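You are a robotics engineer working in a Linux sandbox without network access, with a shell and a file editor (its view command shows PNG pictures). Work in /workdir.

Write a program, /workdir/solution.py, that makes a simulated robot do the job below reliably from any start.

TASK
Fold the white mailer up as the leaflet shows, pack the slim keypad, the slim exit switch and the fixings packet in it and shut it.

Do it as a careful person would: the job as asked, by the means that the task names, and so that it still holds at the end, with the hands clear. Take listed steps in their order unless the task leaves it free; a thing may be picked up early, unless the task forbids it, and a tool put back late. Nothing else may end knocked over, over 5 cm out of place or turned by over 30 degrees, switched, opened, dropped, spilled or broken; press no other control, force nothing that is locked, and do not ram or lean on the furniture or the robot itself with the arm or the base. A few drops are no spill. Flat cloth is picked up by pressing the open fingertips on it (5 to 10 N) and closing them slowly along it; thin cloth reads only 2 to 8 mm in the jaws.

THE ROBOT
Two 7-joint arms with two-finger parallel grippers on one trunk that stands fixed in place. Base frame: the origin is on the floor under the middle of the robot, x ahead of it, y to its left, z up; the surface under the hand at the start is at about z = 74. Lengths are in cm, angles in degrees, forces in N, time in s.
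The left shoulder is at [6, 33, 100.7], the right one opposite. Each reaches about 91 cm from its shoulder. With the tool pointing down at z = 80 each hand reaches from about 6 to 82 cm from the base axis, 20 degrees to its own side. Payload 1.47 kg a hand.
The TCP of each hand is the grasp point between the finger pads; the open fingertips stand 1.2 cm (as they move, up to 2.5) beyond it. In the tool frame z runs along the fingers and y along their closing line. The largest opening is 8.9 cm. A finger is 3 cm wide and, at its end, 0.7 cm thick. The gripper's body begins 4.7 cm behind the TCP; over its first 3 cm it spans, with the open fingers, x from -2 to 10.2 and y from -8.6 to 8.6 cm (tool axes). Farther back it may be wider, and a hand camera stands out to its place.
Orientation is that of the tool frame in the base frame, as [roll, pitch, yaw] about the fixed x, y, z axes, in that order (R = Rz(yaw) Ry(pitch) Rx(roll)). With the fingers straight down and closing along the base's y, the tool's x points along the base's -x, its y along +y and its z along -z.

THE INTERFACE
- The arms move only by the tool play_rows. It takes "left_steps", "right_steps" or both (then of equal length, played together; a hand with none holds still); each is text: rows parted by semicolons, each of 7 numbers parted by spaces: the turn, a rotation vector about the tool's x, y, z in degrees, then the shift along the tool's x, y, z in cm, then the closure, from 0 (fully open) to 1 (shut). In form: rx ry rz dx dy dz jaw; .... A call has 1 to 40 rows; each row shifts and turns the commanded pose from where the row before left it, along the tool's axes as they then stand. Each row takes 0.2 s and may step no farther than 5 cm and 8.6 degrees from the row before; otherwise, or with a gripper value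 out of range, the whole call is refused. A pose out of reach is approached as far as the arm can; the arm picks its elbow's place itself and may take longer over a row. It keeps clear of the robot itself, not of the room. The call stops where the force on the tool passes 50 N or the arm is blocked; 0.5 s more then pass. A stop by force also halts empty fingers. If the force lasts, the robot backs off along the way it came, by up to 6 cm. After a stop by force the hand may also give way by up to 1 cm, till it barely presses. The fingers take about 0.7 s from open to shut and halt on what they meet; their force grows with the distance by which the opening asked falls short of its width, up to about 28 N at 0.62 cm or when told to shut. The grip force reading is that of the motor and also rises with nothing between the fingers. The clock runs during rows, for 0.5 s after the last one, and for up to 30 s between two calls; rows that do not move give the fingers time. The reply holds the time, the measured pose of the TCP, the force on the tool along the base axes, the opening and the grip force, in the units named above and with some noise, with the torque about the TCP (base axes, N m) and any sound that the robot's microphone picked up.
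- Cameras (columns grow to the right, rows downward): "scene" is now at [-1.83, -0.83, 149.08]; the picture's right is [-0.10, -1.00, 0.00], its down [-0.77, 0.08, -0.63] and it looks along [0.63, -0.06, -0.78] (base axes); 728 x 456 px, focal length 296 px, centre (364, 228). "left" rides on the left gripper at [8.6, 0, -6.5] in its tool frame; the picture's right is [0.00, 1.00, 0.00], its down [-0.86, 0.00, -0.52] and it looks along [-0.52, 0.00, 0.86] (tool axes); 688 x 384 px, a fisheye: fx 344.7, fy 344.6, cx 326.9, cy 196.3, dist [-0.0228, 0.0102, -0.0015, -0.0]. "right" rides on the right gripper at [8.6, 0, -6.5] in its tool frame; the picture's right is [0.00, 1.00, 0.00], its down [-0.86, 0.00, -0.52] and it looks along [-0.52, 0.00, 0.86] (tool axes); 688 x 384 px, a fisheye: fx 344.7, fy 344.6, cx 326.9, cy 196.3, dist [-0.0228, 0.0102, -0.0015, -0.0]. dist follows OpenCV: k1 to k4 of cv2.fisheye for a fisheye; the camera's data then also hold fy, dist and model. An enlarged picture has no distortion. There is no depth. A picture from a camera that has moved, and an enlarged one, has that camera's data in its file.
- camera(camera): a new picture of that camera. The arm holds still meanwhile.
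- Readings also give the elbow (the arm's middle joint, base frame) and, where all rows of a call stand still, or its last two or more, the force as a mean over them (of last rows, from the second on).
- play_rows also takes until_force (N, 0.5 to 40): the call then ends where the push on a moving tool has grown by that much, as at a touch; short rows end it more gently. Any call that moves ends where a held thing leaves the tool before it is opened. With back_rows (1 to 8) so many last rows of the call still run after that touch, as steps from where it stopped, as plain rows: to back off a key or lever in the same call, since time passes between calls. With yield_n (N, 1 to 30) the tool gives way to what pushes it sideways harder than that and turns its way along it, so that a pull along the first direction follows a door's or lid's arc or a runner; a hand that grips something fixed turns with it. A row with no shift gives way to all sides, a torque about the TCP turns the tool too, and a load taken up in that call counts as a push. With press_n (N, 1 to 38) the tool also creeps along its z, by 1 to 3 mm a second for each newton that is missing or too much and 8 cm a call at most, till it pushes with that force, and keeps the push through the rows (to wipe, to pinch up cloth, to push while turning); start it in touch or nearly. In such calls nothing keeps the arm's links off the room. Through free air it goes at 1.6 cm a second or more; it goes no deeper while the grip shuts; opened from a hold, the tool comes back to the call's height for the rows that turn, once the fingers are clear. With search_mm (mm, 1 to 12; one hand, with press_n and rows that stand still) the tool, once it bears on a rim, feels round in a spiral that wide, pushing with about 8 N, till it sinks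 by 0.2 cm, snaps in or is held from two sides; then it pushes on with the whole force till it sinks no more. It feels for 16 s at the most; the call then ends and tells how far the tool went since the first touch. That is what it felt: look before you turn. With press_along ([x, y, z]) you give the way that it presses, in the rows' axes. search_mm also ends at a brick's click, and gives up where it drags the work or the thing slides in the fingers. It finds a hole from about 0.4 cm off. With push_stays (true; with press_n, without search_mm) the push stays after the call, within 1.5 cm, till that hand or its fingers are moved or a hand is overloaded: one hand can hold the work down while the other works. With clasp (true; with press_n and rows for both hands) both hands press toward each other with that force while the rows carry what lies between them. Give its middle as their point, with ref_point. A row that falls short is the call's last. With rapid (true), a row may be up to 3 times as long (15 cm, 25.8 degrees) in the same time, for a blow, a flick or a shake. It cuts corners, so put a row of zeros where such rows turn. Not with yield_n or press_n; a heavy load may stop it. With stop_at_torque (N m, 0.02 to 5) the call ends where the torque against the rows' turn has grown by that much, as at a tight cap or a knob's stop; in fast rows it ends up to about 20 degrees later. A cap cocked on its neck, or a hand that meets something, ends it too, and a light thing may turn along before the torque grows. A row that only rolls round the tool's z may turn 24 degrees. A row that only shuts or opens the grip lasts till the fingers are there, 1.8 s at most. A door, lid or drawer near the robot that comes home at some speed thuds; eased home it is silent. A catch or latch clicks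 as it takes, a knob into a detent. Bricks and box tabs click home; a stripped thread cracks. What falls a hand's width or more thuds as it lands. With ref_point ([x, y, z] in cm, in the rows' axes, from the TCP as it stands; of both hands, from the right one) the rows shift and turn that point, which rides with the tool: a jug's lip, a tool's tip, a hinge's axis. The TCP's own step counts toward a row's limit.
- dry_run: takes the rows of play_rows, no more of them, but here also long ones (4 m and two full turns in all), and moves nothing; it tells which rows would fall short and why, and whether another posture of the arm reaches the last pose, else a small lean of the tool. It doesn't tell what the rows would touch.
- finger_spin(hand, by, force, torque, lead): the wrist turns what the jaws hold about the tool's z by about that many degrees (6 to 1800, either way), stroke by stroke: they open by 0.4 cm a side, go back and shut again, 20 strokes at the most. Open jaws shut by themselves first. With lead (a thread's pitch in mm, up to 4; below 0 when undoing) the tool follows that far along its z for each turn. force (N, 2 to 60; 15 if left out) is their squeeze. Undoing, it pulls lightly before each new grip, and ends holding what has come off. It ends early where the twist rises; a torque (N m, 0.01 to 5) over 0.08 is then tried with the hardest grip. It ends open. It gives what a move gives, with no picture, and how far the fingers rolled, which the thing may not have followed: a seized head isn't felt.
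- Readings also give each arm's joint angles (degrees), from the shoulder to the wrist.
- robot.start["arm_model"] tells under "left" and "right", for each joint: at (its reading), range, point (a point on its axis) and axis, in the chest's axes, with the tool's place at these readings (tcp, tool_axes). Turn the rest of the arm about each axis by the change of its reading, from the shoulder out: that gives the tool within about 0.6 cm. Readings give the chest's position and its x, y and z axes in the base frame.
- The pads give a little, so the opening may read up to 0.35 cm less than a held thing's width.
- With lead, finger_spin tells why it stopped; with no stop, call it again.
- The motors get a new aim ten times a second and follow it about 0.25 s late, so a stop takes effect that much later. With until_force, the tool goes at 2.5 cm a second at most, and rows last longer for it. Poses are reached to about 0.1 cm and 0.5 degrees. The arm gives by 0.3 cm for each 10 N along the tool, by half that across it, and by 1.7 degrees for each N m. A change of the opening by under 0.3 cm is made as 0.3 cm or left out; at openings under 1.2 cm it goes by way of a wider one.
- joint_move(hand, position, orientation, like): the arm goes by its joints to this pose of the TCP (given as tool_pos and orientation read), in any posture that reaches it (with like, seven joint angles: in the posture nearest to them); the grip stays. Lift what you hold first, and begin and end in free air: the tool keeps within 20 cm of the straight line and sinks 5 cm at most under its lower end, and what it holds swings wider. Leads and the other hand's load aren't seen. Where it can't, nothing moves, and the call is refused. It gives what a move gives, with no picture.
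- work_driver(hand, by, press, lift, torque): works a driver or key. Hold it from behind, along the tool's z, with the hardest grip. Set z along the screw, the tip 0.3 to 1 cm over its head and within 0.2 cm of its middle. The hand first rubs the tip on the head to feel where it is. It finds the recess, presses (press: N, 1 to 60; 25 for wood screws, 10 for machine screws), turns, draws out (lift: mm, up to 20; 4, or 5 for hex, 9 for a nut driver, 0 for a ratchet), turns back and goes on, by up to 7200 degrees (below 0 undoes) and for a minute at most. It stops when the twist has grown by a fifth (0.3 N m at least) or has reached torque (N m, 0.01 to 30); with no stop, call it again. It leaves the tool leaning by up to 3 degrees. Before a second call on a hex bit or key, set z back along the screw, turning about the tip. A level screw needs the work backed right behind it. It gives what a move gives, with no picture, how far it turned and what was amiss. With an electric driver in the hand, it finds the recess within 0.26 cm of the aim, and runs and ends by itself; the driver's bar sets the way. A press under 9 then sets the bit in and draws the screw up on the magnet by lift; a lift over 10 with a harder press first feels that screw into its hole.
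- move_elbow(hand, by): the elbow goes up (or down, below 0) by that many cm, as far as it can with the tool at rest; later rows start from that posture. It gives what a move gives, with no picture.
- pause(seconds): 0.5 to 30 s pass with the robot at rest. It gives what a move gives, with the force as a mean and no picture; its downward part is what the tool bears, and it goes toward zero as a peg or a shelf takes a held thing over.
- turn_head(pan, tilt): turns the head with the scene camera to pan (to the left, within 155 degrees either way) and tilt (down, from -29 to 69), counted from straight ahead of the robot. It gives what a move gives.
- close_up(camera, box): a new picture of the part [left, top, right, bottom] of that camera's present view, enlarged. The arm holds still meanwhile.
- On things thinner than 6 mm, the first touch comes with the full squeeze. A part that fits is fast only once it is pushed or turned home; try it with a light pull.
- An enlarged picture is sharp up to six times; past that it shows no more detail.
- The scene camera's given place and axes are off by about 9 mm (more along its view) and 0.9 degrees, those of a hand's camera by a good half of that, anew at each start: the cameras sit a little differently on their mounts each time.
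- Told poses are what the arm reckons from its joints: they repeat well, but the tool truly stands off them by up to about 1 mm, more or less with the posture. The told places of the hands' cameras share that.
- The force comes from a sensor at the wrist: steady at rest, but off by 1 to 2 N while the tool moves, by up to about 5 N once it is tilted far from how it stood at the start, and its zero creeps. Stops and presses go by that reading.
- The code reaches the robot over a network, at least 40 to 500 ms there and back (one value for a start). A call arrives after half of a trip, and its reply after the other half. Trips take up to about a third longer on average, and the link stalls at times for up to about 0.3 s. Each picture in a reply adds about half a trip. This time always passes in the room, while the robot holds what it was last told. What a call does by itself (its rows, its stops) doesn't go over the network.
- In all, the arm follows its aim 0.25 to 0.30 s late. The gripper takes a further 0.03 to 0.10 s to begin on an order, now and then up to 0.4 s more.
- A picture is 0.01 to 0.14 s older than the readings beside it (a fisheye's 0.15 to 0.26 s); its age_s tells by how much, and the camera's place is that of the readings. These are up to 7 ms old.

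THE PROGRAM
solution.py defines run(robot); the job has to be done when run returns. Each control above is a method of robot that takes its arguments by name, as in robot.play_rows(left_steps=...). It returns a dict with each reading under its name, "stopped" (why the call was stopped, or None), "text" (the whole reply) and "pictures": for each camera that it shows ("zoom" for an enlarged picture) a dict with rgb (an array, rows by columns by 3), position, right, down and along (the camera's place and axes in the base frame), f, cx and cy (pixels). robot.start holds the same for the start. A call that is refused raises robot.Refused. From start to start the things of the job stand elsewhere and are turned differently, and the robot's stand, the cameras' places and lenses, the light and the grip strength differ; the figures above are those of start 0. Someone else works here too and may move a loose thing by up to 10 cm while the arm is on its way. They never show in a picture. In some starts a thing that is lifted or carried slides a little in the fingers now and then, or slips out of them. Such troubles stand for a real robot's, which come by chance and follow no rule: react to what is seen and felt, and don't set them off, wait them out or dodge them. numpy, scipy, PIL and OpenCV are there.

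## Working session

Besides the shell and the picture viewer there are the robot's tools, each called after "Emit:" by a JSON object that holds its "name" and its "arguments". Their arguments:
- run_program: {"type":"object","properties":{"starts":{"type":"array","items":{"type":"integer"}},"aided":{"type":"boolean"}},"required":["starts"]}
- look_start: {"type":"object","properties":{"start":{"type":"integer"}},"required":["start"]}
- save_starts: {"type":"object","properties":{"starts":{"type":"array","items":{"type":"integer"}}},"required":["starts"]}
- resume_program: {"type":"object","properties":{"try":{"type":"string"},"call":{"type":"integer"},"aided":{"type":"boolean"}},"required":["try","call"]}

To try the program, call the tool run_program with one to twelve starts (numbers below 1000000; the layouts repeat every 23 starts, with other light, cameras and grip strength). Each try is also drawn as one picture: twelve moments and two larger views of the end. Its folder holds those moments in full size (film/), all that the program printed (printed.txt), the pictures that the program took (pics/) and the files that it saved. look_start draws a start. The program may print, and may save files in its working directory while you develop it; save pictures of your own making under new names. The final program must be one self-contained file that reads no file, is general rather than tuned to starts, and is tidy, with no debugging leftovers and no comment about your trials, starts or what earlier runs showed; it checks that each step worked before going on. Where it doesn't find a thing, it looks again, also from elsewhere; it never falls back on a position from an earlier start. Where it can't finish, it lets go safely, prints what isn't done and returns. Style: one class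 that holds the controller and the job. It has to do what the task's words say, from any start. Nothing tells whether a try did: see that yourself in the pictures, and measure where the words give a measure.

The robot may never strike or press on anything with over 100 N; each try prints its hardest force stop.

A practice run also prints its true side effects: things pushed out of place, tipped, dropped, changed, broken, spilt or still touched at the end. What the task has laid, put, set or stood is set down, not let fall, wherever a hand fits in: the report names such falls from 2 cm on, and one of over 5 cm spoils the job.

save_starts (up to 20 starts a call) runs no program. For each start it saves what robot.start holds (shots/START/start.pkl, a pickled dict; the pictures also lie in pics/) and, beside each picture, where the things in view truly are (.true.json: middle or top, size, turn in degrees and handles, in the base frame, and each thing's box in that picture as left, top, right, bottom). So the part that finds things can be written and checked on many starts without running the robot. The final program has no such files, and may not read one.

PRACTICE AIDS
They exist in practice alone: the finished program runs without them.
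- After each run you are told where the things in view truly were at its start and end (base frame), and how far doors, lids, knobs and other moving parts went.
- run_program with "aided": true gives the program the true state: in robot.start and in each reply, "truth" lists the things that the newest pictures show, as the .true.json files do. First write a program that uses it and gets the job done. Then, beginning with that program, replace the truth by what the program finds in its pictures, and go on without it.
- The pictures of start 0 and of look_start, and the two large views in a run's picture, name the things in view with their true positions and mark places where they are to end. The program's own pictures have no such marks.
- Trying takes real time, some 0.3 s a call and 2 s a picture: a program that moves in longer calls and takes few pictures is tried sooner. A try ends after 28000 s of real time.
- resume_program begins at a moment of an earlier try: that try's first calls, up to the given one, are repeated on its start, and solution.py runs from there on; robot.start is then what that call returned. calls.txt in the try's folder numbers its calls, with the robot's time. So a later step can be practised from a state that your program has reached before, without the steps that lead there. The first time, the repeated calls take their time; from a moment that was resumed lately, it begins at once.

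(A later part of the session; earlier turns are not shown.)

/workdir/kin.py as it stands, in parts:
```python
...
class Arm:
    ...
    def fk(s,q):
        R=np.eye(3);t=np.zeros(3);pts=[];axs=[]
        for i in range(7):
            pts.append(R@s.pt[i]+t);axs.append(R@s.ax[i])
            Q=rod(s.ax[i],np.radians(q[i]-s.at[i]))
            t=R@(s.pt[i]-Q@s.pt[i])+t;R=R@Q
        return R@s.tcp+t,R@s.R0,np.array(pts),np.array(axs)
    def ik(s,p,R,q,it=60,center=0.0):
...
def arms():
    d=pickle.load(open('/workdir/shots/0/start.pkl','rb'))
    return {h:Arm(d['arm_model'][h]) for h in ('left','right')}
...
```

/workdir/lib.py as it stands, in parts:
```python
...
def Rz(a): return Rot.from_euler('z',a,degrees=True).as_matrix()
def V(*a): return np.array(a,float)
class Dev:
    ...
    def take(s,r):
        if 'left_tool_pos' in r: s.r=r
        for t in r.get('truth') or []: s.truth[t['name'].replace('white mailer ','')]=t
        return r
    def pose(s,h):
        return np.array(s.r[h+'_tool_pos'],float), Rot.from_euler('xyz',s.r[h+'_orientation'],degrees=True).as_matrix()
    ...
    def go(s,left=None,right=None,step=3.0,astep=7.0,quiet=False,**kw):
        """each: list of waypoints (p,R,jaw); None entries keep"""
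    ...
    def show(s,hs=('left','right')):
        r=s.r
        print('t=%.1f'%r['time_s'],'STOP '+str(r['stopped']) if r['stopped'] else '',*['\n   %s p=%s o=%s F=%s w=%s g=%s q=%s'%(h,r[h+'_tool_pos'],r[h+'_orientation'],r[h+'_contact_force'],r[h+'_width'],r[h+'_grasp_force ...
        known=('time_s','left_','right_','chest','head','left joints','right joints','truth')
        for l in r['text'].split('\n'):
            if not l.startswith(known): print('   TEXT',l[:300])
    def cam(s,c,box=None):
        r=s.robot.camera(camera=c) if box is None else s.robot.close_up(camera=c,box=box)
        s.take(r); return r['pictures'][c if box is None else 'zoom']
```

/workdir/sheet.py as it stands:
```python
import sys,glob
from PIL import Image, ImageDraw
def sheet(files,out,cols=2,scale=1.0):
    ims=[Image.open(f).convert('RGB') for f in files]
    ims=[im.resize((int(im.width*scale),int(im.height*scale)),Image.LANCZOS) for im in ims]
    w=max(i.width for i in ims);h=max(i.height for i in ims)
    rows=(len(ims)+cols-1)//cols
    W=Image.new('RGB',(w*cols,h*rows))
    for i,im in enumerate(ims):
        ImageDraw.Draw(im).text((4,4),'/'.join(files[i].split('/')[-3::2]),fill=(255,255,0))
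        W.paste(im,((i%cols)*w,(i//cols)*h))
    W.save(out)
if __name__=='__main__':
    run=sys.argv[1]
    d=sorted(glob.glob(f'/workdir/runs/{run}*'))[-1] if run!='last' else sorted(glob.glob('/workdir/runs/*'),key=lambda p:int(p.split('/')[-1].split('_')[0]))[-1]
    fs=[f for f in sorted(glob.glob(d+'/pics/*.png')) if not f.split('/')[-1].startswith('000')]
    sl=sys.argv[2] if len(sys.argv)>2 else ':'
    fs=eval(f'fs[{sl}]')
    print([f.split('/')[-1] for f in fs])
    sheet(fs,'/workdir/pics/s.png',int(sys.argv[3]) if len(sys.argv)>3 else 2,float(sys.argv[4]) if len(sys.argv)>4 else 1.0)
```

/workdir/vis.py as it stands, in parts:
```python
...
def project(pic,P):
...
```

Emit:
{"name": "run_program", "arguments": {"starts": [0]}}

```text
start 0: the program ran to its end; ended at 35 s after 23 calls; force stops 0; side effects: none; picture: runs/005_start0/film.png
truly, at the start (base frame, cm): white mailer middle [54.0, -1.3, 74.1], turned -93.0 degrees; slim keypad middle [58.5, 37.0, 74.8], turned 156.0 degrees; white mailer inside top [54.4, -1.4, 74.3], turned -93.0 degrees; slim exit switch middle [47.3, -33.1, 74.8], turned -26.0 degrees; fixings packet middle [67.3, -23.6, 74.8], turned -59.0 degrees; white mailer right inner wall middle [52.8, -21.4, 74.1], turned to 0.0 degrees (shut 90.0, open 0.0); white mailer right wall top middle [53.0, -18.1, 74.1], turned to 0.0 degrees (shut 90.0, open 0.0); white mailer right outer wall middle [53.2, -14.7, 74.1], turned to 0.0 degrees (shut 90.0, open 0.0); white mailer right front ear middle [44.2, -13.5, 74.1], turned to -0.0 degrees (shut 90.0, open 0.0); white mailer right back ear middle [62.3, -14.6, 74.1], turned to 0.0 degrees (shut 90.0, open 0.0); white mailer front wall middle [44.8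, -0.8, 74.1], turned to 0.0 degrees (shut 90.0, open 0.0); white mailer right lid wing middle [71.6, -13.9, 74.1], turned to 0.0 degrees (shut 90.0, open 0.0); white mailer left front ear middle [45.7, 11.9, 74.1], turned to -0.0 degrees (shut 90.0, open 0.0); white mailer back wall middle [63.2, -1.9, 74.1], turned to -0.0 degrees (shut 90.0, open 0.0); white mailer left outer wall middle [54.8, 12.0, 74.1], turned to 0.0 degrees (shut 90.0, open 0.0); white mailer left wall top middle [55.0, 15.4, 74.1], turned to 0.0 degrees (shut 90.0, open 0.0)
truly, at the end (base frame, cm): white mailer middle [54.0, -1.3, 74.1], turned -93.0 degrees; slim keypad middle [58.5, 37.0, 74.8], turned 156.0 degrees; white mailer inside top [54.4, -1.4, 74.3], turned -93.0 degrees; slim exit switch middle [47.3, -33.1, 74.8], turned -26.0 degrees; fixings packet middle [67.3, -23.6, 74.8], turned -59.0 degrees; white mailer left front ear middle [45.7, 11.9, 74.1], turned to -0.0 degrees (shut 90.0, open 0.0); white mailer front wall middle [44.8, -0.8, 74.1], turned to 0.0 degrees (shut 90.0, open 0.0); white mailer left outer wall middle [54.8, 12.0, 74.1], turned to 0.0 degrees (shut 90.0, open 0.0); white mailer left wall top middle [55.0, 15.4, 74.1], turned to 0.0 degrees (shut 90.0, open 0.0); white mailer left inner wall middle [55.2, 18.7, 74.1], turned to 0.0 degrees (shut 90.0, open 0.0); white mailer right front ear middle [44.2, -13.5, 74.1], turned to -0.0 degrees (shut 90.0, open 0.0); white mailer left back ear middle [63.8, 10.8, 74.1], turned to 0.0 degrees (shut 90.0, open 0.0); white mailer right outer wall middle [53.2, -14.7, 74.1], turned to 0.0 degrees (shut 90.0, open 0.0); white mailer right wall top middle [53.0, -18.1, 74.1], turned to 0.0 degrees (shut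 90.0, open 0.0); white mailer right inner wall middle [52.8, -21.4, 74.1], turned to 0.0 degrees (shut 90.0, open 0.0); white mailer back wall middle [63.2, -1.9, 74.1], turned to -0.0 degrees (shut 90.0, open 0.0)
truly, parts that move: white mailer right inner wall turns from 90 (shut) to 0 (open) degrees: 0 at the start, 0 to 0 on the way, 0 at the end; white mailer right wall top turns from 90 (shut) to 0 (open) degrees: 0 at the start, 0 to 0 on the way, 0 at the end; white mailer right outer wall turns from 90 (shut) to 0 (open) degrees: 0 at the start, 0 to 0 on the way, 0 at the end; white mailer right front ear turns from 90 (shut) to 0 (open) degrees: -0 at the start, -0 to -0 on the way, -0 at the end; white mailer right back ear turns from 90 (shut) to 0 (open) degrees: 0 at the start, 0 to 0 on the way, 0 at the end; white mailer front wall turns from 90 (shut) to 0 (open) degrees: 0 at the start, 0 to 0 on the way, 0 at the end; white mailer right lid wing turns from 90 (shut) to 0 (open) degrees: 0 at the start, 0 to 0 on the way, 0 at the end; white mailer left front ear turns from 90 (shut) to 0 (open) degrees: -0 at the start, -0 to -0 on the way, -0 at the end
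t=2.0  
   left p=[45.0, 8.02, 94.96] o=[179.8, -0.1, 180.0] F=[-0.1, 0.1, -0.8] w=0.0 g=22.6 q=[59.2, -0.1, -26.6, 119.9, -0.1, 60.4, -147.3] 
   right p=[45.01, -29.99, 100.02] o=[179.9, 0.0, -179.8] F=[0.4, -0.3, 0.2] w=8.88 g=0.0 q=[64.9, -28.1, -51.4, 127.1, -22.6, 72.6, -156.1]
[[-2.22044605e-16 -1.00000000e+00  0.00000000e+00]
 [-5.15038075e-01  1.14361426e-16  8.57167301e-01]
 [-8.57167301e-01  1.90329375e-16 -5.15038075e-01]] [1.15463195e-16 1.00498368e+00 2.79425194e-03]
t=5.4  
   right p=[45.01, -15.12, 101.54] o=[166.7, 43.7, -122.5] F=[-0.8, -0.6, 0.0] w=8.88 g=0.0 q=[112.8, -115.6, -56.8, 137.7, -76.0, 86.0, -175.2]
   TEXT right hand out of reach, approached as far as the arm can: row 12 (row 12: joint 2, 7 at its end (1 is at the shoulder); short by 1.2 cm and 7.0 degrees)
t=9.3  
   left p=[44.97, 7.98, 95.0] o=[179.8, 0.0, -89.9] F=[0.1, 0.1, -0.3] w=0.0 g=22.5 q=[56.2, -0.1, -23.5, 119.9, 0.1, 60.4, -57.2]
t=11.5  
   left p=[44.98, 8.0, 95.01] o=[-179.7, -0.1, -89.9] F=[0.1, -0.1, -0.2] w=4.45 g=0.0 q=[56.2, -0.4, -23.5, 120.4, -0.3, 59.8, -57.0]
t=13.8  
   left p=[44.98, 8.0, 95.01] o=[-179.7, -0.1, -89.9] F=[0.3, 0.1, -0.3] w=8.88 g=0.0 q=[56.2, -0.4, -23.5, 120.4, -0.3, 59.8, -57.0]
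t=17.6  
   left p=[44.99, 7.99, 94.99] o=[-179.9, -0.4, 179.8] F=[0.1, -0.3, -0.5] w=8.88 g=0.0 q=[53.4, 0.0, -20.9, 119.8, 0.3, 60.5, -147.8]
0.1 8.01 [44.98, 8.01, 94.98]
0.2 7.08 [44.98, 8.01, 94.98]
0.3 6.19 [44.98, 8.01, 94.98]
0.4 5.29 [44.98, 8.01, 94.98]
0.5 4.4 [44.98, 8.01, 94.98]
0.6 3.61 [44.98, 8.01, 94.98]
0.7 2.69 [44.98, 8.02, 94.98]
0.8 1.79 [44.98, 8.01, 94.98]
0.9 0.81 [44.98, 8.02, 94.98]
0.95 0.45 [44.98, 8.02, 94.98]
1 0.0 [44.98, 8.02, 94.98]
```

```bash
cd /workdir && python3 sheet.py last : 3 0.9
```

```text
['004_zoom.png', '006_zoom.png', '009_zoom.png', '011_zoom.png', '014_zoom.png', '028_left.png']
```

View /workdir/pics/s.png

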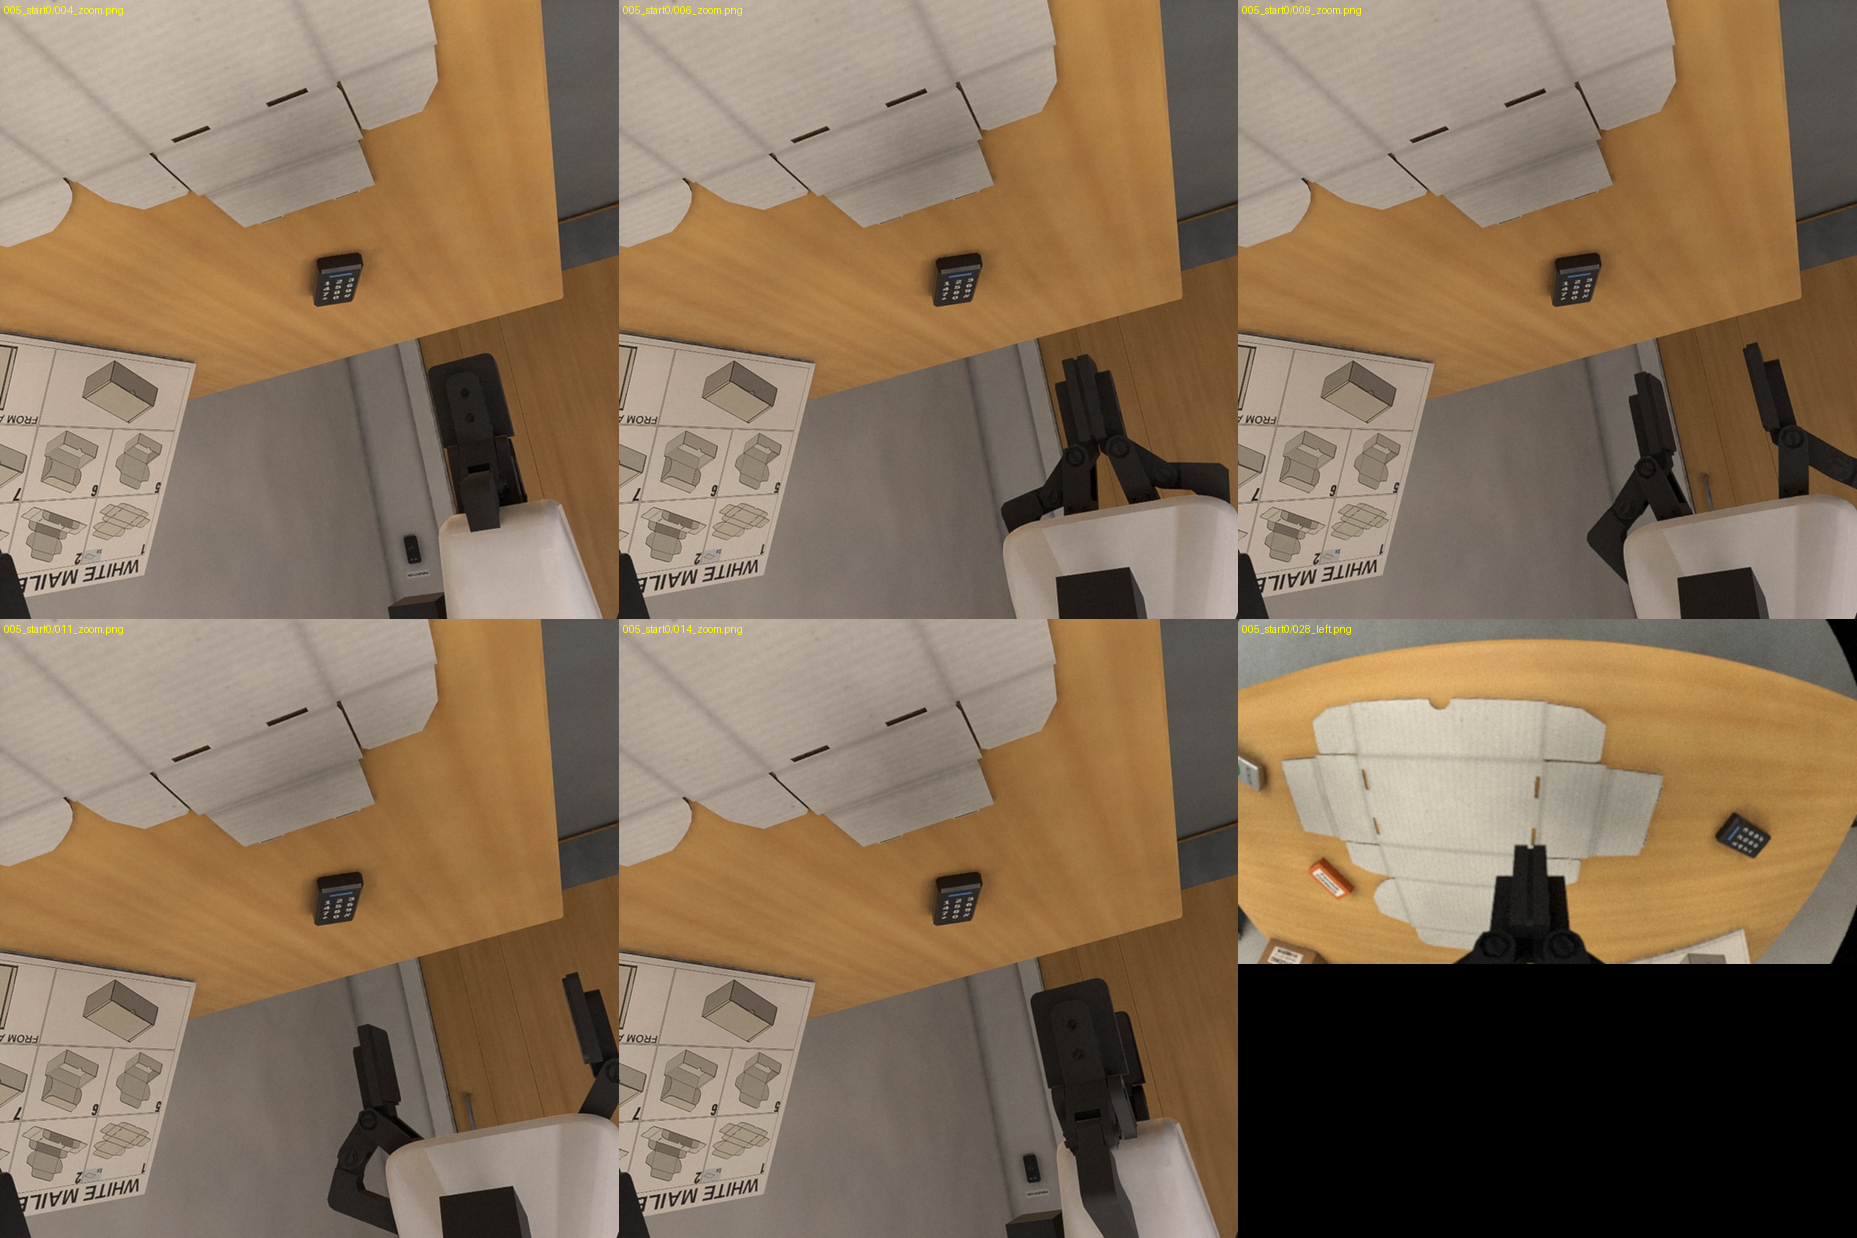

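```bash
cd /workdir && cat >> lib.py <<'EOF'

from kin import Arm
def unit(v): v=np.array(v,float); return v/np.linalg.norm(v)
def frame(z,x):
    z=unit(z);x=np.array(x,float);x=unit(x-z*(x@z));return np.c_[x,np.cross(z,x),z]
def tipz(jaw):
    w=8.88*(1-jaw); return 1.2+np.sqrt(5.5**2-(w/2-0.9)**2)-4.204
def sd(a): return np.sin(np.radians(a))
def cd(a): return np.cos(np.radians(a))
class Box(Dev):
    def __init__(s,robot):
        super().__init__(robot)
        import kin
        s.A=kin.arms(); s.sync()
    def sync(s):
        m=s.truth['white mailer']
        s.M=Rz(m['yaw']); s.o=V(m['centre'][0],m['centre'][1],74.0)
    def P(s,u,v,z): return s.o+s.M@V(u,v,z)
    def T(s,p,z,x,jaw=1,off=(0,0,0)):
        """waypoint: finger-tip point (plus off in tool axes) at p (mailer frame)"""
        R=s.M@frame(z,x)
        return (s.P(*p)-R@(V(0,0,tipz(jaw))+off),R,jaw)
    def tip(s,h):
        p,R=s.pose(h); return s.M.T@(p+R@V(0,0,tipz(1-s.r[h+'_width']/8.88))-s.o)
    def F(s,h): return s.M.T@V(*s.r[h+'_contact_force'])
    def best(s,h,wps,n=30):
        A=s.A[h];rng=np.random.default_rng(0);out=[]
        for k in range(n):
            q0=V(rng.uniform(-60,60),rng.uniform(10,50),rng.uniform(-20,70),100,rng.uniform(-90,90),60,rng.uniform(-170,170))
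            q,e=A.ik(wps[0][0],wps[0][1],q0,40,center=0.5)
            if e>0.1 or q[1]<5: continue
            qq=q;mg=1e9
            for w in wps:
                qq,e=A.ik(w[0],w[1],qq)
                mg=min(mg,(qq-A.rng[:,0]).min(),(A.rng[:,1]-qq).min()) if e<0.1 else -99
            el=A.fk(q)[2][3]
            out.append((min(mg,40)-0.5*max(0,112-el[2])-max(0,30-abs(el[1]))-0.02*np.abs(q-V(*s.r[h+'_joint angles'])).max(),q))
        return max(out,key=lambda t:t[0])
    def jm(s,h,wps,like=None):
        if not isinstance(wps,list): wps=[wps]
        if like is None: sc,like=s.best(h,wps); print('like',h,round(sc,1),np.round(like))
        p,R=wps[0][:2]
        r=s.take(s.robot.joint_move(hand=h,position=[float(x) for x in p],orientation=[float(x) for x in Rot.from_matrix(R).as_euler('xyz',degrees=True)],like=[float(x) for x in like]))
        s.show([h])
    def show(s,hs=('left','right')):
        r=s.r
        print('t=%.1f'%r['time_s'],'STOP '+str(r['stopped'])[:60] if r['stopped'] else '',*['%s tip=%s F=%s w=%s q=%s'%(h[0],np.round(s.tip(h),2),np.round(s.F(h),1),r[h+'_width'],np.round(r[h+'_joint angles']).astype(int)) for h in hs])
        known=('time_s','left_','right_','chest','head','left joints','right joints','truth')
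        for l in r['text'].split('\n'):
            if not l.startswith(known): print('   TEXT',l[:300])
    def ang(s,tag=''):
        t={t['name'].replace('white mailer ',''):t for t in s.r.get('truth',[])}
        m=s.truth['white mailer']
        print('  ANG',tag,m['centre'],m['yaw'],m['tilt'],' '.join('%s=%g'%(''.join(w[0] for w in n.split()).upper(),x['now']) for n,x in sorted(t.items()) if 'now' in x))
    def snap(s,tag='',c=(0,2,3),w=150):
        from vis import project
        if not hasattr(s,'sc'): s.sc=s.cam('scene')
        q=project(s.sc,s.P(*c))
        r=s.robot.close_up(camera='scene',box=[int(q[0]-w/2),int(q[1]-w*.31),int(q[0]+w/2),int(q[1]+w*.31)])
        s.take(r)
        if 'truth' in r: s.r=dict(s.r,truth=r['truth'])
        s.ang(tag)
    def mv(s,h,w,**kw): return s.go(**{h:w},**kw)
    def rel(s,h,d,**kw):
        p,R=s.pose(h); return s.mv(h,(p+s.M@V(*d),R,None),**kw)
    def toolvec(s,h,d): return [float(x) for x in s.pose(h)[1].T@s.M@unit(d)]
    def hold(s,h,f=10):
        s.rel(h,(0,0,-3),step=0.3,until_force=3)
        s.mv(h,[(None,None,None)]*3,press_n=f,press_along=s.toolvec(h,(0,0,-1)),push_stays=True)
EOF
cat > solution.py <<'EOF'
import sys; sys.path.insert(0,'/workdir')
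from lib import *
def run(robot):
    d=Box(robot); d.M=Rz(-93.4)
    d.go(left=(V(42,20,98),D,1),right=(V(42,-25,98),D,1))
    zl=(sd(25),0,-cd(25))
    d.jm('left',[d.T((-3,-2,12),zl,(0,-1,0)),d.T((-3,-2,0),zl,(0,-1,0))])
    dn=(0,0,-1)
    d.jm('right',[d.T((17.5,-9,12),dn,(0,-1,0)),d.T((17.5,-9,0),dn,(0,-1,0))])
    d.go(left=d.T((-3,-2,1.5),zl,(0,-1,0)),right=d.T((17.3,-8.7,1),dn,(0,-1,0)))
    d.hold('left')
    d.rel('right',(0,0,-2),step=0.2,until_force=2)
    d.mv('right',[(None,)]*3)
    d.snap('start')
    z0=d.tip('right')[2]
    d.rel('right',(0,0,0.05))
    d.rel('right',(-2,0,0),step=0.1,until_force=3)
    d.mv('right',[(None,)]*3)
    d.snap('edge')
    p0,R=d.pose('right'); L=5.6
    for a in (5,10,20,40):
        d.mv('right',(p0+d.M@V(-L*(1-cd(a))-0.02,0,L*sd(a)),R),step=0.2)
        d.ang()
    d.snap('lifted')
EOF
```

```text
(no output)
```

Emit:
{"name": "run_program", "arguments": {"starts": [0], "aided": true}}

```text
start 0: the program ran to its end; ended at 34 s after 19 calls; force stops 0; side effects: mb box is still touched; picture: runs/006_start0/film.png
truly, at the start (base frame, cm): white mailer middle [54.0, -1.3, 74.1], turned -93.0 degrees; slim keypad middle [58.5, 37.0, 74.8], turned 156.0 degrees; white mailer inside top [54.4, -1.4, 74.3], turned -93.0 degrees; slim exit switch middle [47.3, -33.1, 74.8], turned -26.0 degrees; fixings packet middle [67.3, -23.6, 74.8], turned -59.0 degrees; white mailer right inner wall middle [52.8, -21.4, 74.1], turned to 0.0 degrees (shut 90.0, open 0.0); white mailer right wall top middle [53.0, -18.1, 74.1], turned to 0.0 degrees (shut 90.0, open 0.0); white mailer right outer wall middle [53.2, -14.7, 74.1], turned to 0.0 degrees (shut 90.0, open 0.0); white mailer right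 front ear middle [44.2, -13.5, 74.1], turned to -0.0 degrees (shut 90.0, open 0.0); white mailer right back ear middle [62.3, -14.6, 74.1], turned to 0.0 degrees (shut 90.0, open 0.0); white mailer front wall middle [44.8, -0.8, 74.1], turned to 0.0 degrees (shut 90.0, open 0.0); white mailer right lid wing middle [71.6, -13.9, 74.1], turned to 0.0 degrees (shut 90.0, open 0.0); white mailer left front ear middle [45.7, 11.9, 74.1], turned to -0.0 degrees (shut 90.0, open 0.0); white mailer back wall middle [63.2, -1.9, 74.1], turned to -0.0 degrees (shut 90.0, open 0.0); white mailer left outer wall middle [54.8, 12.0, 74.1], turned to 0.0 degrees (shut 90.0, open 0.0); white mailer left wall top middle [55.0, 15.4, 74.1], turned to 0.0 degrees (shut 90.0, open 0.0)
truly, at the end (base frame, cm): white mailer middle [54.0, -1.4, 74.1], turned -93.0 degrees; slim keypad middle [58.5, 37.0, 74.8], turned 156.0 degrees; white mailer inside top [54.4, -1.4, 74.3], turned -93.0 degrees; slim exit switch middle [47.3, -33.1, 74.8], turned -26.0 degrees; fixings packet middle [67.3, -23.6, 74.8], turned -59.0 degrees; white mailer right front ear middle [44.2, -13.6, 74.2], turned to 0.0 degrees (shut 90.0, open 0.0); white mailer front wall middle [44.8, -0.9, 74.1], turned to 0.0 degrees (shut 90.0, open 0.0); white mailer left outer wall middle [54.8, 12.0, 74.2], turned to 0.0 degrees (shut 90.0, open 0.0); white mailer right outer wall middle [53.2, -14.8, 74.1], turned to 0.0 degrees (shut 90.0, open 0.0); white mailer right wall top middle [53.0, -18.2, 74.1], turned to -0.0 degrees (shut 90.0, open 0.0); white mailer left front ear middle [45.7, 11.9, 74.2], turned to 0.0 degrees (shut 90.0, open 0.0); white mailer right inner wall middle [52.8, -21.5, 74.1], turned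 to 0.0 degrees (shut 90.0, open 0.0); white mailer back wall middle [63.2, -1.9, 74.1], turned to -0.0 degrees (shut 90.0, open 0.0); white mailer left wall top middle [55.0, 15.4, 74.2], turned to -0.0 degrees (shut 90.0, open 0.0); white mailer left back ear middle [63.8, 10.8, 74.2], turned to 0.0 degrees (shut 90.0, open 0.0); white mailer left inner wall middle [55.2, 18.7, 74.2], turned to -0.0 degrees (shut 90.0, open 0.0)
truly, parts that move: white mailer right inner wall turns from 90 (shut) to 0 (open) degrees: 0 at the start, 0 to 0 on the way, 0 at the end; white mailer right wall top turns from 90 (shut) to 0 (open) degrees: 0 at the start, 0 to 0 on the way, -0 at the end; white mailer right outer wall turns from 90 (shut) to 0 (open) degrees: 0 at the start, 0 to 0 on the way, 0 at the end; white mailer right front ear turns from 90 (shut) to 0 (open) degrees: -0 at the start, -0 to -0 on the way, 0 at the end; white mailer right back ear turns from 90 (shut) to 0 (open) degrees: 0 at the start, 0 to 0 on the way, 0 at the end; white mailer front wall turns from 90 (shut) to 0 (open) degrees: 0 at the start, 0 to 0 on the way, 0 at the end; white mailer right lid wing turns from 90 (shut) to 0 (open) degrees: 0 at the start, 0 to 0 on the way, 0 at the end; white mailer left front ear turns from 90 (shut) to 0 (open) degrees: -0 at the start, -0 to -0 on the way, 0 at the end
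in row 6 (left hand): the force on the tool changed  l tip=[-2.98 -2.04  0.49] F=[-0.   0.2  0.9] w=0.0 q=[ -35   61   65  115  -53   36 -127]
   TEXT stopped in row 6 (left hand): the force on the tool changed by as much as was asked; the commanded pose now lies on the row's line, as far along as the tool got
t=15.2  l tip=[-2.95 -2.    0.4 ] F=[-2.7 -2.2  9.2] w=0.0 q=[ -35   61   65  115  -53   36 -127]
t=17.3 STOP stopped in row 6 (right hand): the force on the tool changed r tip=[17.44 -8.79  0.04] F=[ 0.2 -0.2 -0.2] w=0.0 q=[ -55   44   74  136  -62   50 -112]
   TEXT stopped in row 6 (right hand): the force on the tool changed by as much as was asked; the commanded pose now lies on the row's line, as far along as the tool got
t=18.7  r tip=[17.44 -8.78  0.05] F=[ 0.2  0.  -0.4] w=0.0 q=[ -55   44   74  136  -62   50 -112]
  ANG start [54.0, -1.4, 74.1] -93.0 0 BW=-0 FW=0 LBE=0 LFE=0 LIW=-0 LOW=0 LWT=-0 RFE=0 RIW=-0 ROW=0 RWT=-0
t=20.6  r tip=[17.43 -8.78  0.05] F=[ 0.2 -0.1 -0.3] w=0.0 q=[ -55   44   74  136  -62   50 -112]
t=23.7 STOP stopped in row 11 (right hand): the force on the tool change r tip=[16.35 -8.73  0.27] F=[-1.6  0.1  2.3] w=0.0 q=[ -53   44   74  135  -62   50 -111]
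   TEXT stopped in row 11 (right hand): the force on the tool changed by as much as was asked; the commanded pose now lies on the row's line, as far along as the tool got
t=25.1  r tip=[16.36 -8.72  0.25] F=[-1.4  1.3  3.3] w=0.0 q=[ -53   44   74  136  -62   50 -111]
  ANG edge [54.0, -1.4, 74.1] -93.0 0 BW=-0 FW=0 LBE=0 LFE=0 LIW=-0 LOW=0 LWT=-0 RFE=-0 RIW=-0 ROW=0 RWT=-0
t=27.0  r tip=[16.45 -8.79  0.56] F=[ 0.   0.  -0.2] w=0.0 q=[ -54   44   75  136  -61   50 -111]
  ANG  [54.0, -1.4, 74.1] -93.0 0 BW=-0 FW=0 LBE=0 LFE=0 LIW=-0 LOW=0 LWT=-0 RFE=-0 RIW=-0 ROW=0 RWT=-0
t=28.6  r tip=[16.21 -8.75  1.19] F=[ 0.4  0.3 -0.3] w=0.0 q=[ -54   44   76  135  -60   51 -112]
  ANG  [54.0, -1.4, 74.1] -93.0 0 BW=-0 FW=0 LBE=0 LFE=0 LIW=-0 LOW=0 LWT=-0 RFE=-0 RIW=-0 ROW=0 RWT=-0
t=30.4  r tip=[16.02 -8.68  2.24] F=[ 0.2  0.4 -0.3] w=0.0 q=[ -55   43   78  136  -59   51 -112]
  ANG  [54.0, -1.4, 74.1] -93.0 0 BW=-0 FW=0 LBE=0 LFE=0 LIW=-0 LOW=0 LWT=-0 RFE=0 RIW=-0 ROW=0 RWT=-0
t=33.2  r tip=[15.01 -8.73  3.84] F=[ 0.   0.  -0.1] w=0.0 q=[ -55   42   81  135  -56   53 -112]
  ANG  [54.0, -1.4, 74.1] -93.0 0 BW=-0 FW=0 LBE=0 LFE=0 LIW=-0 LOW=0 LWT=-0 RFE=0 RIW=0 ROW=0 RWT=-0
  ANG lifted [54.0, -1.4, 74.1] -93.0 0 BW=-0 FW=0 LBE=0 LFE=0 LIW=-0 LOW=0 LWT=-0 RFE=0 RIW=0 ROW=0 RWT=-0
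```

```bash
cd /workdir && python3 - <<'EOF'
import re
s=open('lib.py').read()
s=s.replace("""        print('t=%.1f'%r['time_s'],'STOP '+str(r['stopped'])[:60] if r['stopped'] else '',*['%s tip""","""        print('t=%.1f'%r['time_s'],('TOUCH' if 'as much as was asked' in r['stopped'] else 'STOP '+str(r['stopped'])[:100]) if r['stopped'] else '',*['%s tip""")
s=s.replace("""w=%s q=%s'%(h[0],np.round(s.tip(h),2),np.round(s.F(h),1),r[h+'_width'],np.round(r[h+'_joint angles']).astype(int)) for h in hs])
        known=('time_s',""","""w=%s%s'%(h[0],np.round(s.tip(h),2),np.round(s.F(h),1),r[h+'_width'],np.round(r[h+'_joint angles']).astype(int) if s.q else '') for h in hs])
        known=('stopped','time_s',""")
s=s.replace("class Box(Dev):","class Box(Dev):\n    q=False")
s=s.replace("        s.show([h])\n","        s.q=True;s.show([h]);s.q=False\n")
open('lib.py','w').write(s)
EOF
cat > solution.py <<'EOF'
import sys; sys.path.insert(0,'/workdir')
from lib import *
def run(robot):
    d=Box(robot); d.M=Rz(-93.4)
    d.go(left=(V(42,20,98),D,1),right=(V(42,-25,98),D,1),quiet=True)
    zl=(sd(25),0,-cd(25))
    d.jm('left',[d.T((-3,-2,12),zl,(0,-1,0)),d.T((-3,-2,0),zl,(0,-1,0))])
    dn=(0,0,-1)
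    d.jm('right',[d.T((20,-10,12),dn,(0,-1,0)),d.T((17.5,-9,0),dn,(0,-1,0))])
    for z in [dn]+[(-sd(a),0,-cd(a)) for a in (10,20,30,45,60)]+[(0,sd(a),-cd(a)) for a in (10,20,30,45)]:
        d.mv('right',d.T((21,-10,2.5),z,(0,-1,0)),quiet=True)
        d.rel('right',(0,0,-3),step=0.2,until_force=3,quiet=True)
        d.mv('right',[(None,)]*3,press_n=3,press_along=d.toolvec('right',(0,0,-1)),quiet=True)
        print(np.round(z,2),np.round(d.tip('right'),2),np.round(d.F('right'),1))
        d.rel('right',(0,0,2),quiet=True)
    z=(-sd(5),0,-cd(5))
    d.go(left=d.T((-3,-2,1.5),zl,(0,-1,0)),right=d.T((16.5,-8.7,1),z,(0,-1,0),0,(0,-4.44,0)))
    d.hold('left')
    d.rel('right',(0,0,-2),step=0.2,until_force=2)
    d.mv('right',[(None,)]*3,press_n=2,press_along=d.toolvec('right',(0,0,-1)))
    d.rel('right',(-2,0,0),step=0.1,until_force=4)
    d.mv('right',[(None,)]*3)
    d.snap('edge')
    p0,R=d.pose('right'); L=5.6
    for a in (5,10,20,40):
        d.mv('right',(p0+d.M@V(-L*(1-cd(a))-0.02,0,L*sd(a)),R),step=0.2)
        d.ang()
    d.snap('lifted')
EOF
```

```text
(no output)
```

Emit:
{"name": "run_program", "arguments": {"starts": [0], "aided": true}}

```text
start 0: the program ran to its end; ended at 103 s after 57 calls; force stops 0; side effects: mb box is still touched; picture: runs/007_start0/film.png
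truly, at the start (base frame, cm): white mailer middle [54.0, -1.3, 74.1], turned -93.0 degrees; slim keypad middle [58.5, 37.0, 74.8], turned 156.0 degrees; white mailer inside top [54.4, -1.4, 74.3], turned -93.0 degrees; slim exit switch middle [47.3, -33.1, 74.8], turned -26.0 degrees; fixings packet middle [67.3, -23.6, 74.8], turned -59.0 degrees; white mailer right inner wall middle [52.8, -21.4, 74.1], turned to 0.0 degrees (shut 90.0, open 0.0); white mailer right wall top middle [53.0, -18.1, 74.1], turned to 0.0 degrees (shut 90.0, open 0.0); white mailer right outer wall middle [53.2, -14.7, 74.1], turned to 0.0 degrees (shut 90.0, open 0.0); white mailer right front ear middle [44.2, -13.5, 74.1], turned to -0.0 degrees (shut 90.0, open 0.0); white mailer right back ear middle [62.3, -14.6, 74.1], turned to 0.0 degrees (shut 90.0, open 0.0); white mailer front wall middle [44.8, -0.8, 74.1], turned to 0.0 degrees (shut 90.0, open 0.0); white mailer right lid wing middle [71.6, -13.9, 74.1], turned to 0.0 degrees (shut 90.0, open 0.0); white mailer left front ear middle [45.7, 11.9, 74.1], turned to -0.0 degrees (shut 90.0, open 0.0); white mailer back wall middle [63.2, -1.9, 74.1], turned to -0.0 degrees (shut 90.0, open 0.0); white mailer left outer wall middle [54.8, 12.0, 74.1], turned to 0.0 degrees (shut 90.0, open 0.0); white mailer left wall top middle [55.0, 15.4, 74.1], turned to 0.0 degrees (shut 90.0, open 0.0)
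truly, at the end (base frame, cm): white mailer middle [54.0, -1.4, 74.1], turned -93.0 degrees; slim keypad middle [58.5, 37.0, 74.8], turned 156.0 degrees; white mailer inside top [54.4, -1.4, 74.3], turned -93.0 degrees; slim exit switch middle [47.3, -33.1, 74.8], turned -26.0 degrees; fixings packet middle [67.3, -23.6, 74.8], turned -59.0 degrees; white mailer right front ear middle [44.2, -13.6, 74.2], turned to 0.0 degrees (shut 90.0, open 0.0); white mailer front wall middle [44.9, -0.9, 74.2], turned to 0.0 degrees (shut 90.0, open 0.0); white mailer left outer wall middle [54.8, 12.0, 74.2], turned to 0.0 degrees (shut 90.0, open 0.0); white mailer right outer wall middle [53.2, -14.8, 74.1], turned to 0.0 degrees (shut 90.0, open 0.0); white mailer left front ear middle [45.7, 11.8, 74.2], turned to 0.0 degrees (shut 90.0, open 0.0); white mailer right wall top middle [53.0, -18.2, 74.2], turned to 0.0 degrees (shut 90.0, open 0.0); white mailer back wall middle [63.2, -2.0, 74.1], turned to -0.0 degrees (shut 90.0, open 0.0); white mailer left wall top middle [55.0, 15.3, 74.2], turned to -0.0 degrees (shut 90.0, open 0.0); white mailer right inner wall middle [52.8, -21.5, 74.2], turned to -0.0 degrees (shut 90.0, open 0.0); white mailer left back ear middle [63.8, 10.8, 74.2], turned to 0.0 degrees (shut 90.0, open 0.0); white mailer left inner wall middle [55.2, 18.7, 74.2], turned to -0.0 degrees (shut 90.0, open 0.0)
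truly, parts that move: white mailer right inner wall turns from 90 (shut) to 0 (open) degrees: 0 at the start, 0 to 0 on the way, -0 at the end; white mailer right wall top turns from 90 (shut) to 0 (open) degrees: 0 at the start, 0 to 0 on the way, 0 at the end; white mailer right outer wall turns from 90 (shut) to 0 (open) degrees: 0 at the start, 0 to 0 on the way, 0 at the end; white mailer right front ear turns from 90 (shut) to 0 (open) degrees: -0 at the start, -0 to -0 on the way, 0 at the end; white mailer right back ear turns from 90 (shut) to 0 (open) degrees: 0 at the start, 0 to 0 on the way, 0 at the end; white mailer front wall turns from 90 (shut) to 0 (open) degrees: 0 at the start, 0 to 0 on the way, 0 at the end; white mailer right lid wing turns from 90 (shut) to 0 (open) degrees: 0 at the start, 0 to 0 on the way, 0 at the end; white mailer left front ear turns from 90 (shut) to 0 (open) degrees: -0 at the start, -0 to -0 on the way, 0 at the end
like left 37.7 [ -43.   56.   81.  115.  -44.   48. -128.]
t=5.4  l tip=[-2.97 -2.   12.1 ] F=[-0.2  0.3 -0.4] w=0.0[ -42   55   81  115  -44   48 -128]
like right 37.0 [ -78.   46.  104.  137.  -49.   66. -120.]
t=10.6  r tip=[20.02 -9.99 12.01] F=[0.8 0.5 0. ] w=0.0[ -78   46  104  137  -50   67 -120]
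[ 0  0 -1] [ 2.094e+01 -1.002e+01  2.000e-02] [ 0.5 -0.8  2.7]
[-0.17  0.   -0.98] [ 21.02 -10.03   0.08] [ 1.7 -1.5  5. ]
[-0.34  0.   -0.94] [ 20.91 -10.     0.18] [ 1.6 -1.   4.9]
[-0.5   0.   -0.87] [ 21.   -10.     0.27] [ 1.8 -1.5  4.6]
[-0.71  0.   -0.71] [20.98 -9.9   0.41] [ 2.4 -1.4  4.7]
[-0.87  0.   -0.5 ] [20.99 -9.99  1.33] [ 1.8 -1.7  3.9]
[ 0.    0.17 -0.98] [20.97 -9.97  0.28] [-1.1 -0.5  2.4]
[ 0.    0.34 -0.94] [20.92 -9.95  0.53] [ 0.7 -1.4  3.7]
[ 0.    0.5  -0.87] [ 21.04 -10.     0.74] [ 1.  -2.3  4.5]
[ 0.    0.71 -0.71] [ 21.04 -10.02   1.06] [ 0.3 -2.8  4.1]
t=83.8  l tip=[-2.98 -1.98  1.43] F=[-0.2  0.3 -0.3] w=0.0 r tip=[12.15 -8.65  1.29] F=[0.1 0.1 0. ] w=8.88
t=85.7 TOUCH l tip=[-2.96 -1.93  0.5 ] F=[-0.2 -0.   0.1] w=0.0
t=87.1  l tip=[-2.94 -1.91  0.39] F=[-2.9 -1.8 10.3] w=0.0
t=89.2 TOUCH r tip=[12.21 -8.64  0.44] F=[0.6 0.1 0.2] w=8.88
t=90.6  r tip=[12.2  -8.66  0.42] F=[0.6 0.  2.4] w=8.88
t=92.5 TOUCH r tip=[11.94 -8.69  0.4 ] F=[ 0.3  0.2 -0.2] w=8.88
t=93.9  r tip=[11.91 -8.66  0.42] F=[-0.   0.6  2.4] w=8.88
  ANG edge [54.0, -1.4, 74.1] -93.0 0 BW=-0 FW=0 LBE=0 LFE=0 LIW=-0 LOW=0 LWT=-0 RFE=0 RIW=-0 ROW=0 RWT=0
t=96.2  r tip=[11.93 -8.69  0.79] F=[ 0.1  0.2 -0.3] w=8.88
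  ANG  [54.0, -1.4, 74.1] -93.0 0 BW=-0 FW=0 LBE=0 LFE=0 LIW=-0 LOW=0 LWT=-0 RFE=0 RIW=-0 ROW=0 RWT=-0
t=97.8  r tip=[11.76 -8.68  1.45] F=[ 0.3  0.1 -0.5] w=8.88
  ANG  [54.0, -1.4, 74.1] -93.0 0 BW=-0 FW=0 LBE=0 LFE=0 LIW=-0 LOW=0 LWT=-0 RFE=0 RIW=-0 ROW=0 RWT=-0
t=99.7  r tip=[11.6  -8.63  2.32] F=[ 0.1 -0.1 -0.6] w=8.88
  ANG  [54.0, -1.4, 74.1] -93.0 0 BW=-0 FW=0 LBE=0 LFE=0 LIW=-0 LOW=0 LWT=-0 RFE=0 RIW=-0 ROW=0 RWT=0
t=102.5  r tip=[10.54 -8.58  4.03] F=[ 0.2 -0.2 -0.1] w=8.88
  ANG  [54.0, -1.4, 74.1] -93.0 0 BW=-0 FW=0 LBE=0 LFE=0 LIW=-0 LOW=0 LWT=-0 RFE=0 RIW=-0 ROW=0 RWT=0
  ANG lifted [54.0, -1.4, 74.1] -93.0 0 BW=-0 FW=0 LBE=0 LFE=0 LIW=-0 LOW=0 LWT=-0 RFE=0 RIW=-0 ROW=0 RWT=0
```

```bash
cd /workdir && cat > solution.py <<'EOF'
import sys; sys.path.insert(0,'/workdir')
from lib import *
np.set_printoptions(suppress=True)
def run(robot):
    d=Box(robot); d.M=Rz(-93.4)
    d.go(left=(V(42,20,98),D,1),right=(V(42,-25,98),D,1),quiet=True)
    zl=(sd(25),0,-cd(25))
    d.jm('left',[d.T((-3,-2,12),zl,(0,-1,0)),d.T((-3,-2,0),zl,(0,-1,0))])
    dn=(0,0,-1)
    d.jm('right',[d.T((20,-10,12),dn,(0,-1,0)),d.T((17.5,-9,0),dn,(0,-1,0))])
    z=(-sd(3),0,-cd(3))
    d.go(left=d.T((-3,-2,1.5),zl,(0,-1,0)),right=d.T((16.2,-8.7,1),z,(0,-1,0),0,(0,-4.44,0)))
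    d.hold('left',15)
    d.rel('right',(0,0,-2),step=0.2,until_force=2)
    down=d.toolvec('right',(0,0,-1))
    d.mv('right',[(None,)]*3,press_n=2,press_along=down)
    for k in range(9):
        d.rel('right',(-0.1,0,0),press_n=1.5,press_along=down)
    d.snap('edge')
    for k in range(6):
        d.rel('right',(0,0,0.15))
        d.ang()
    d.snap('lifted')
EOF
```

```text
(no output)
```

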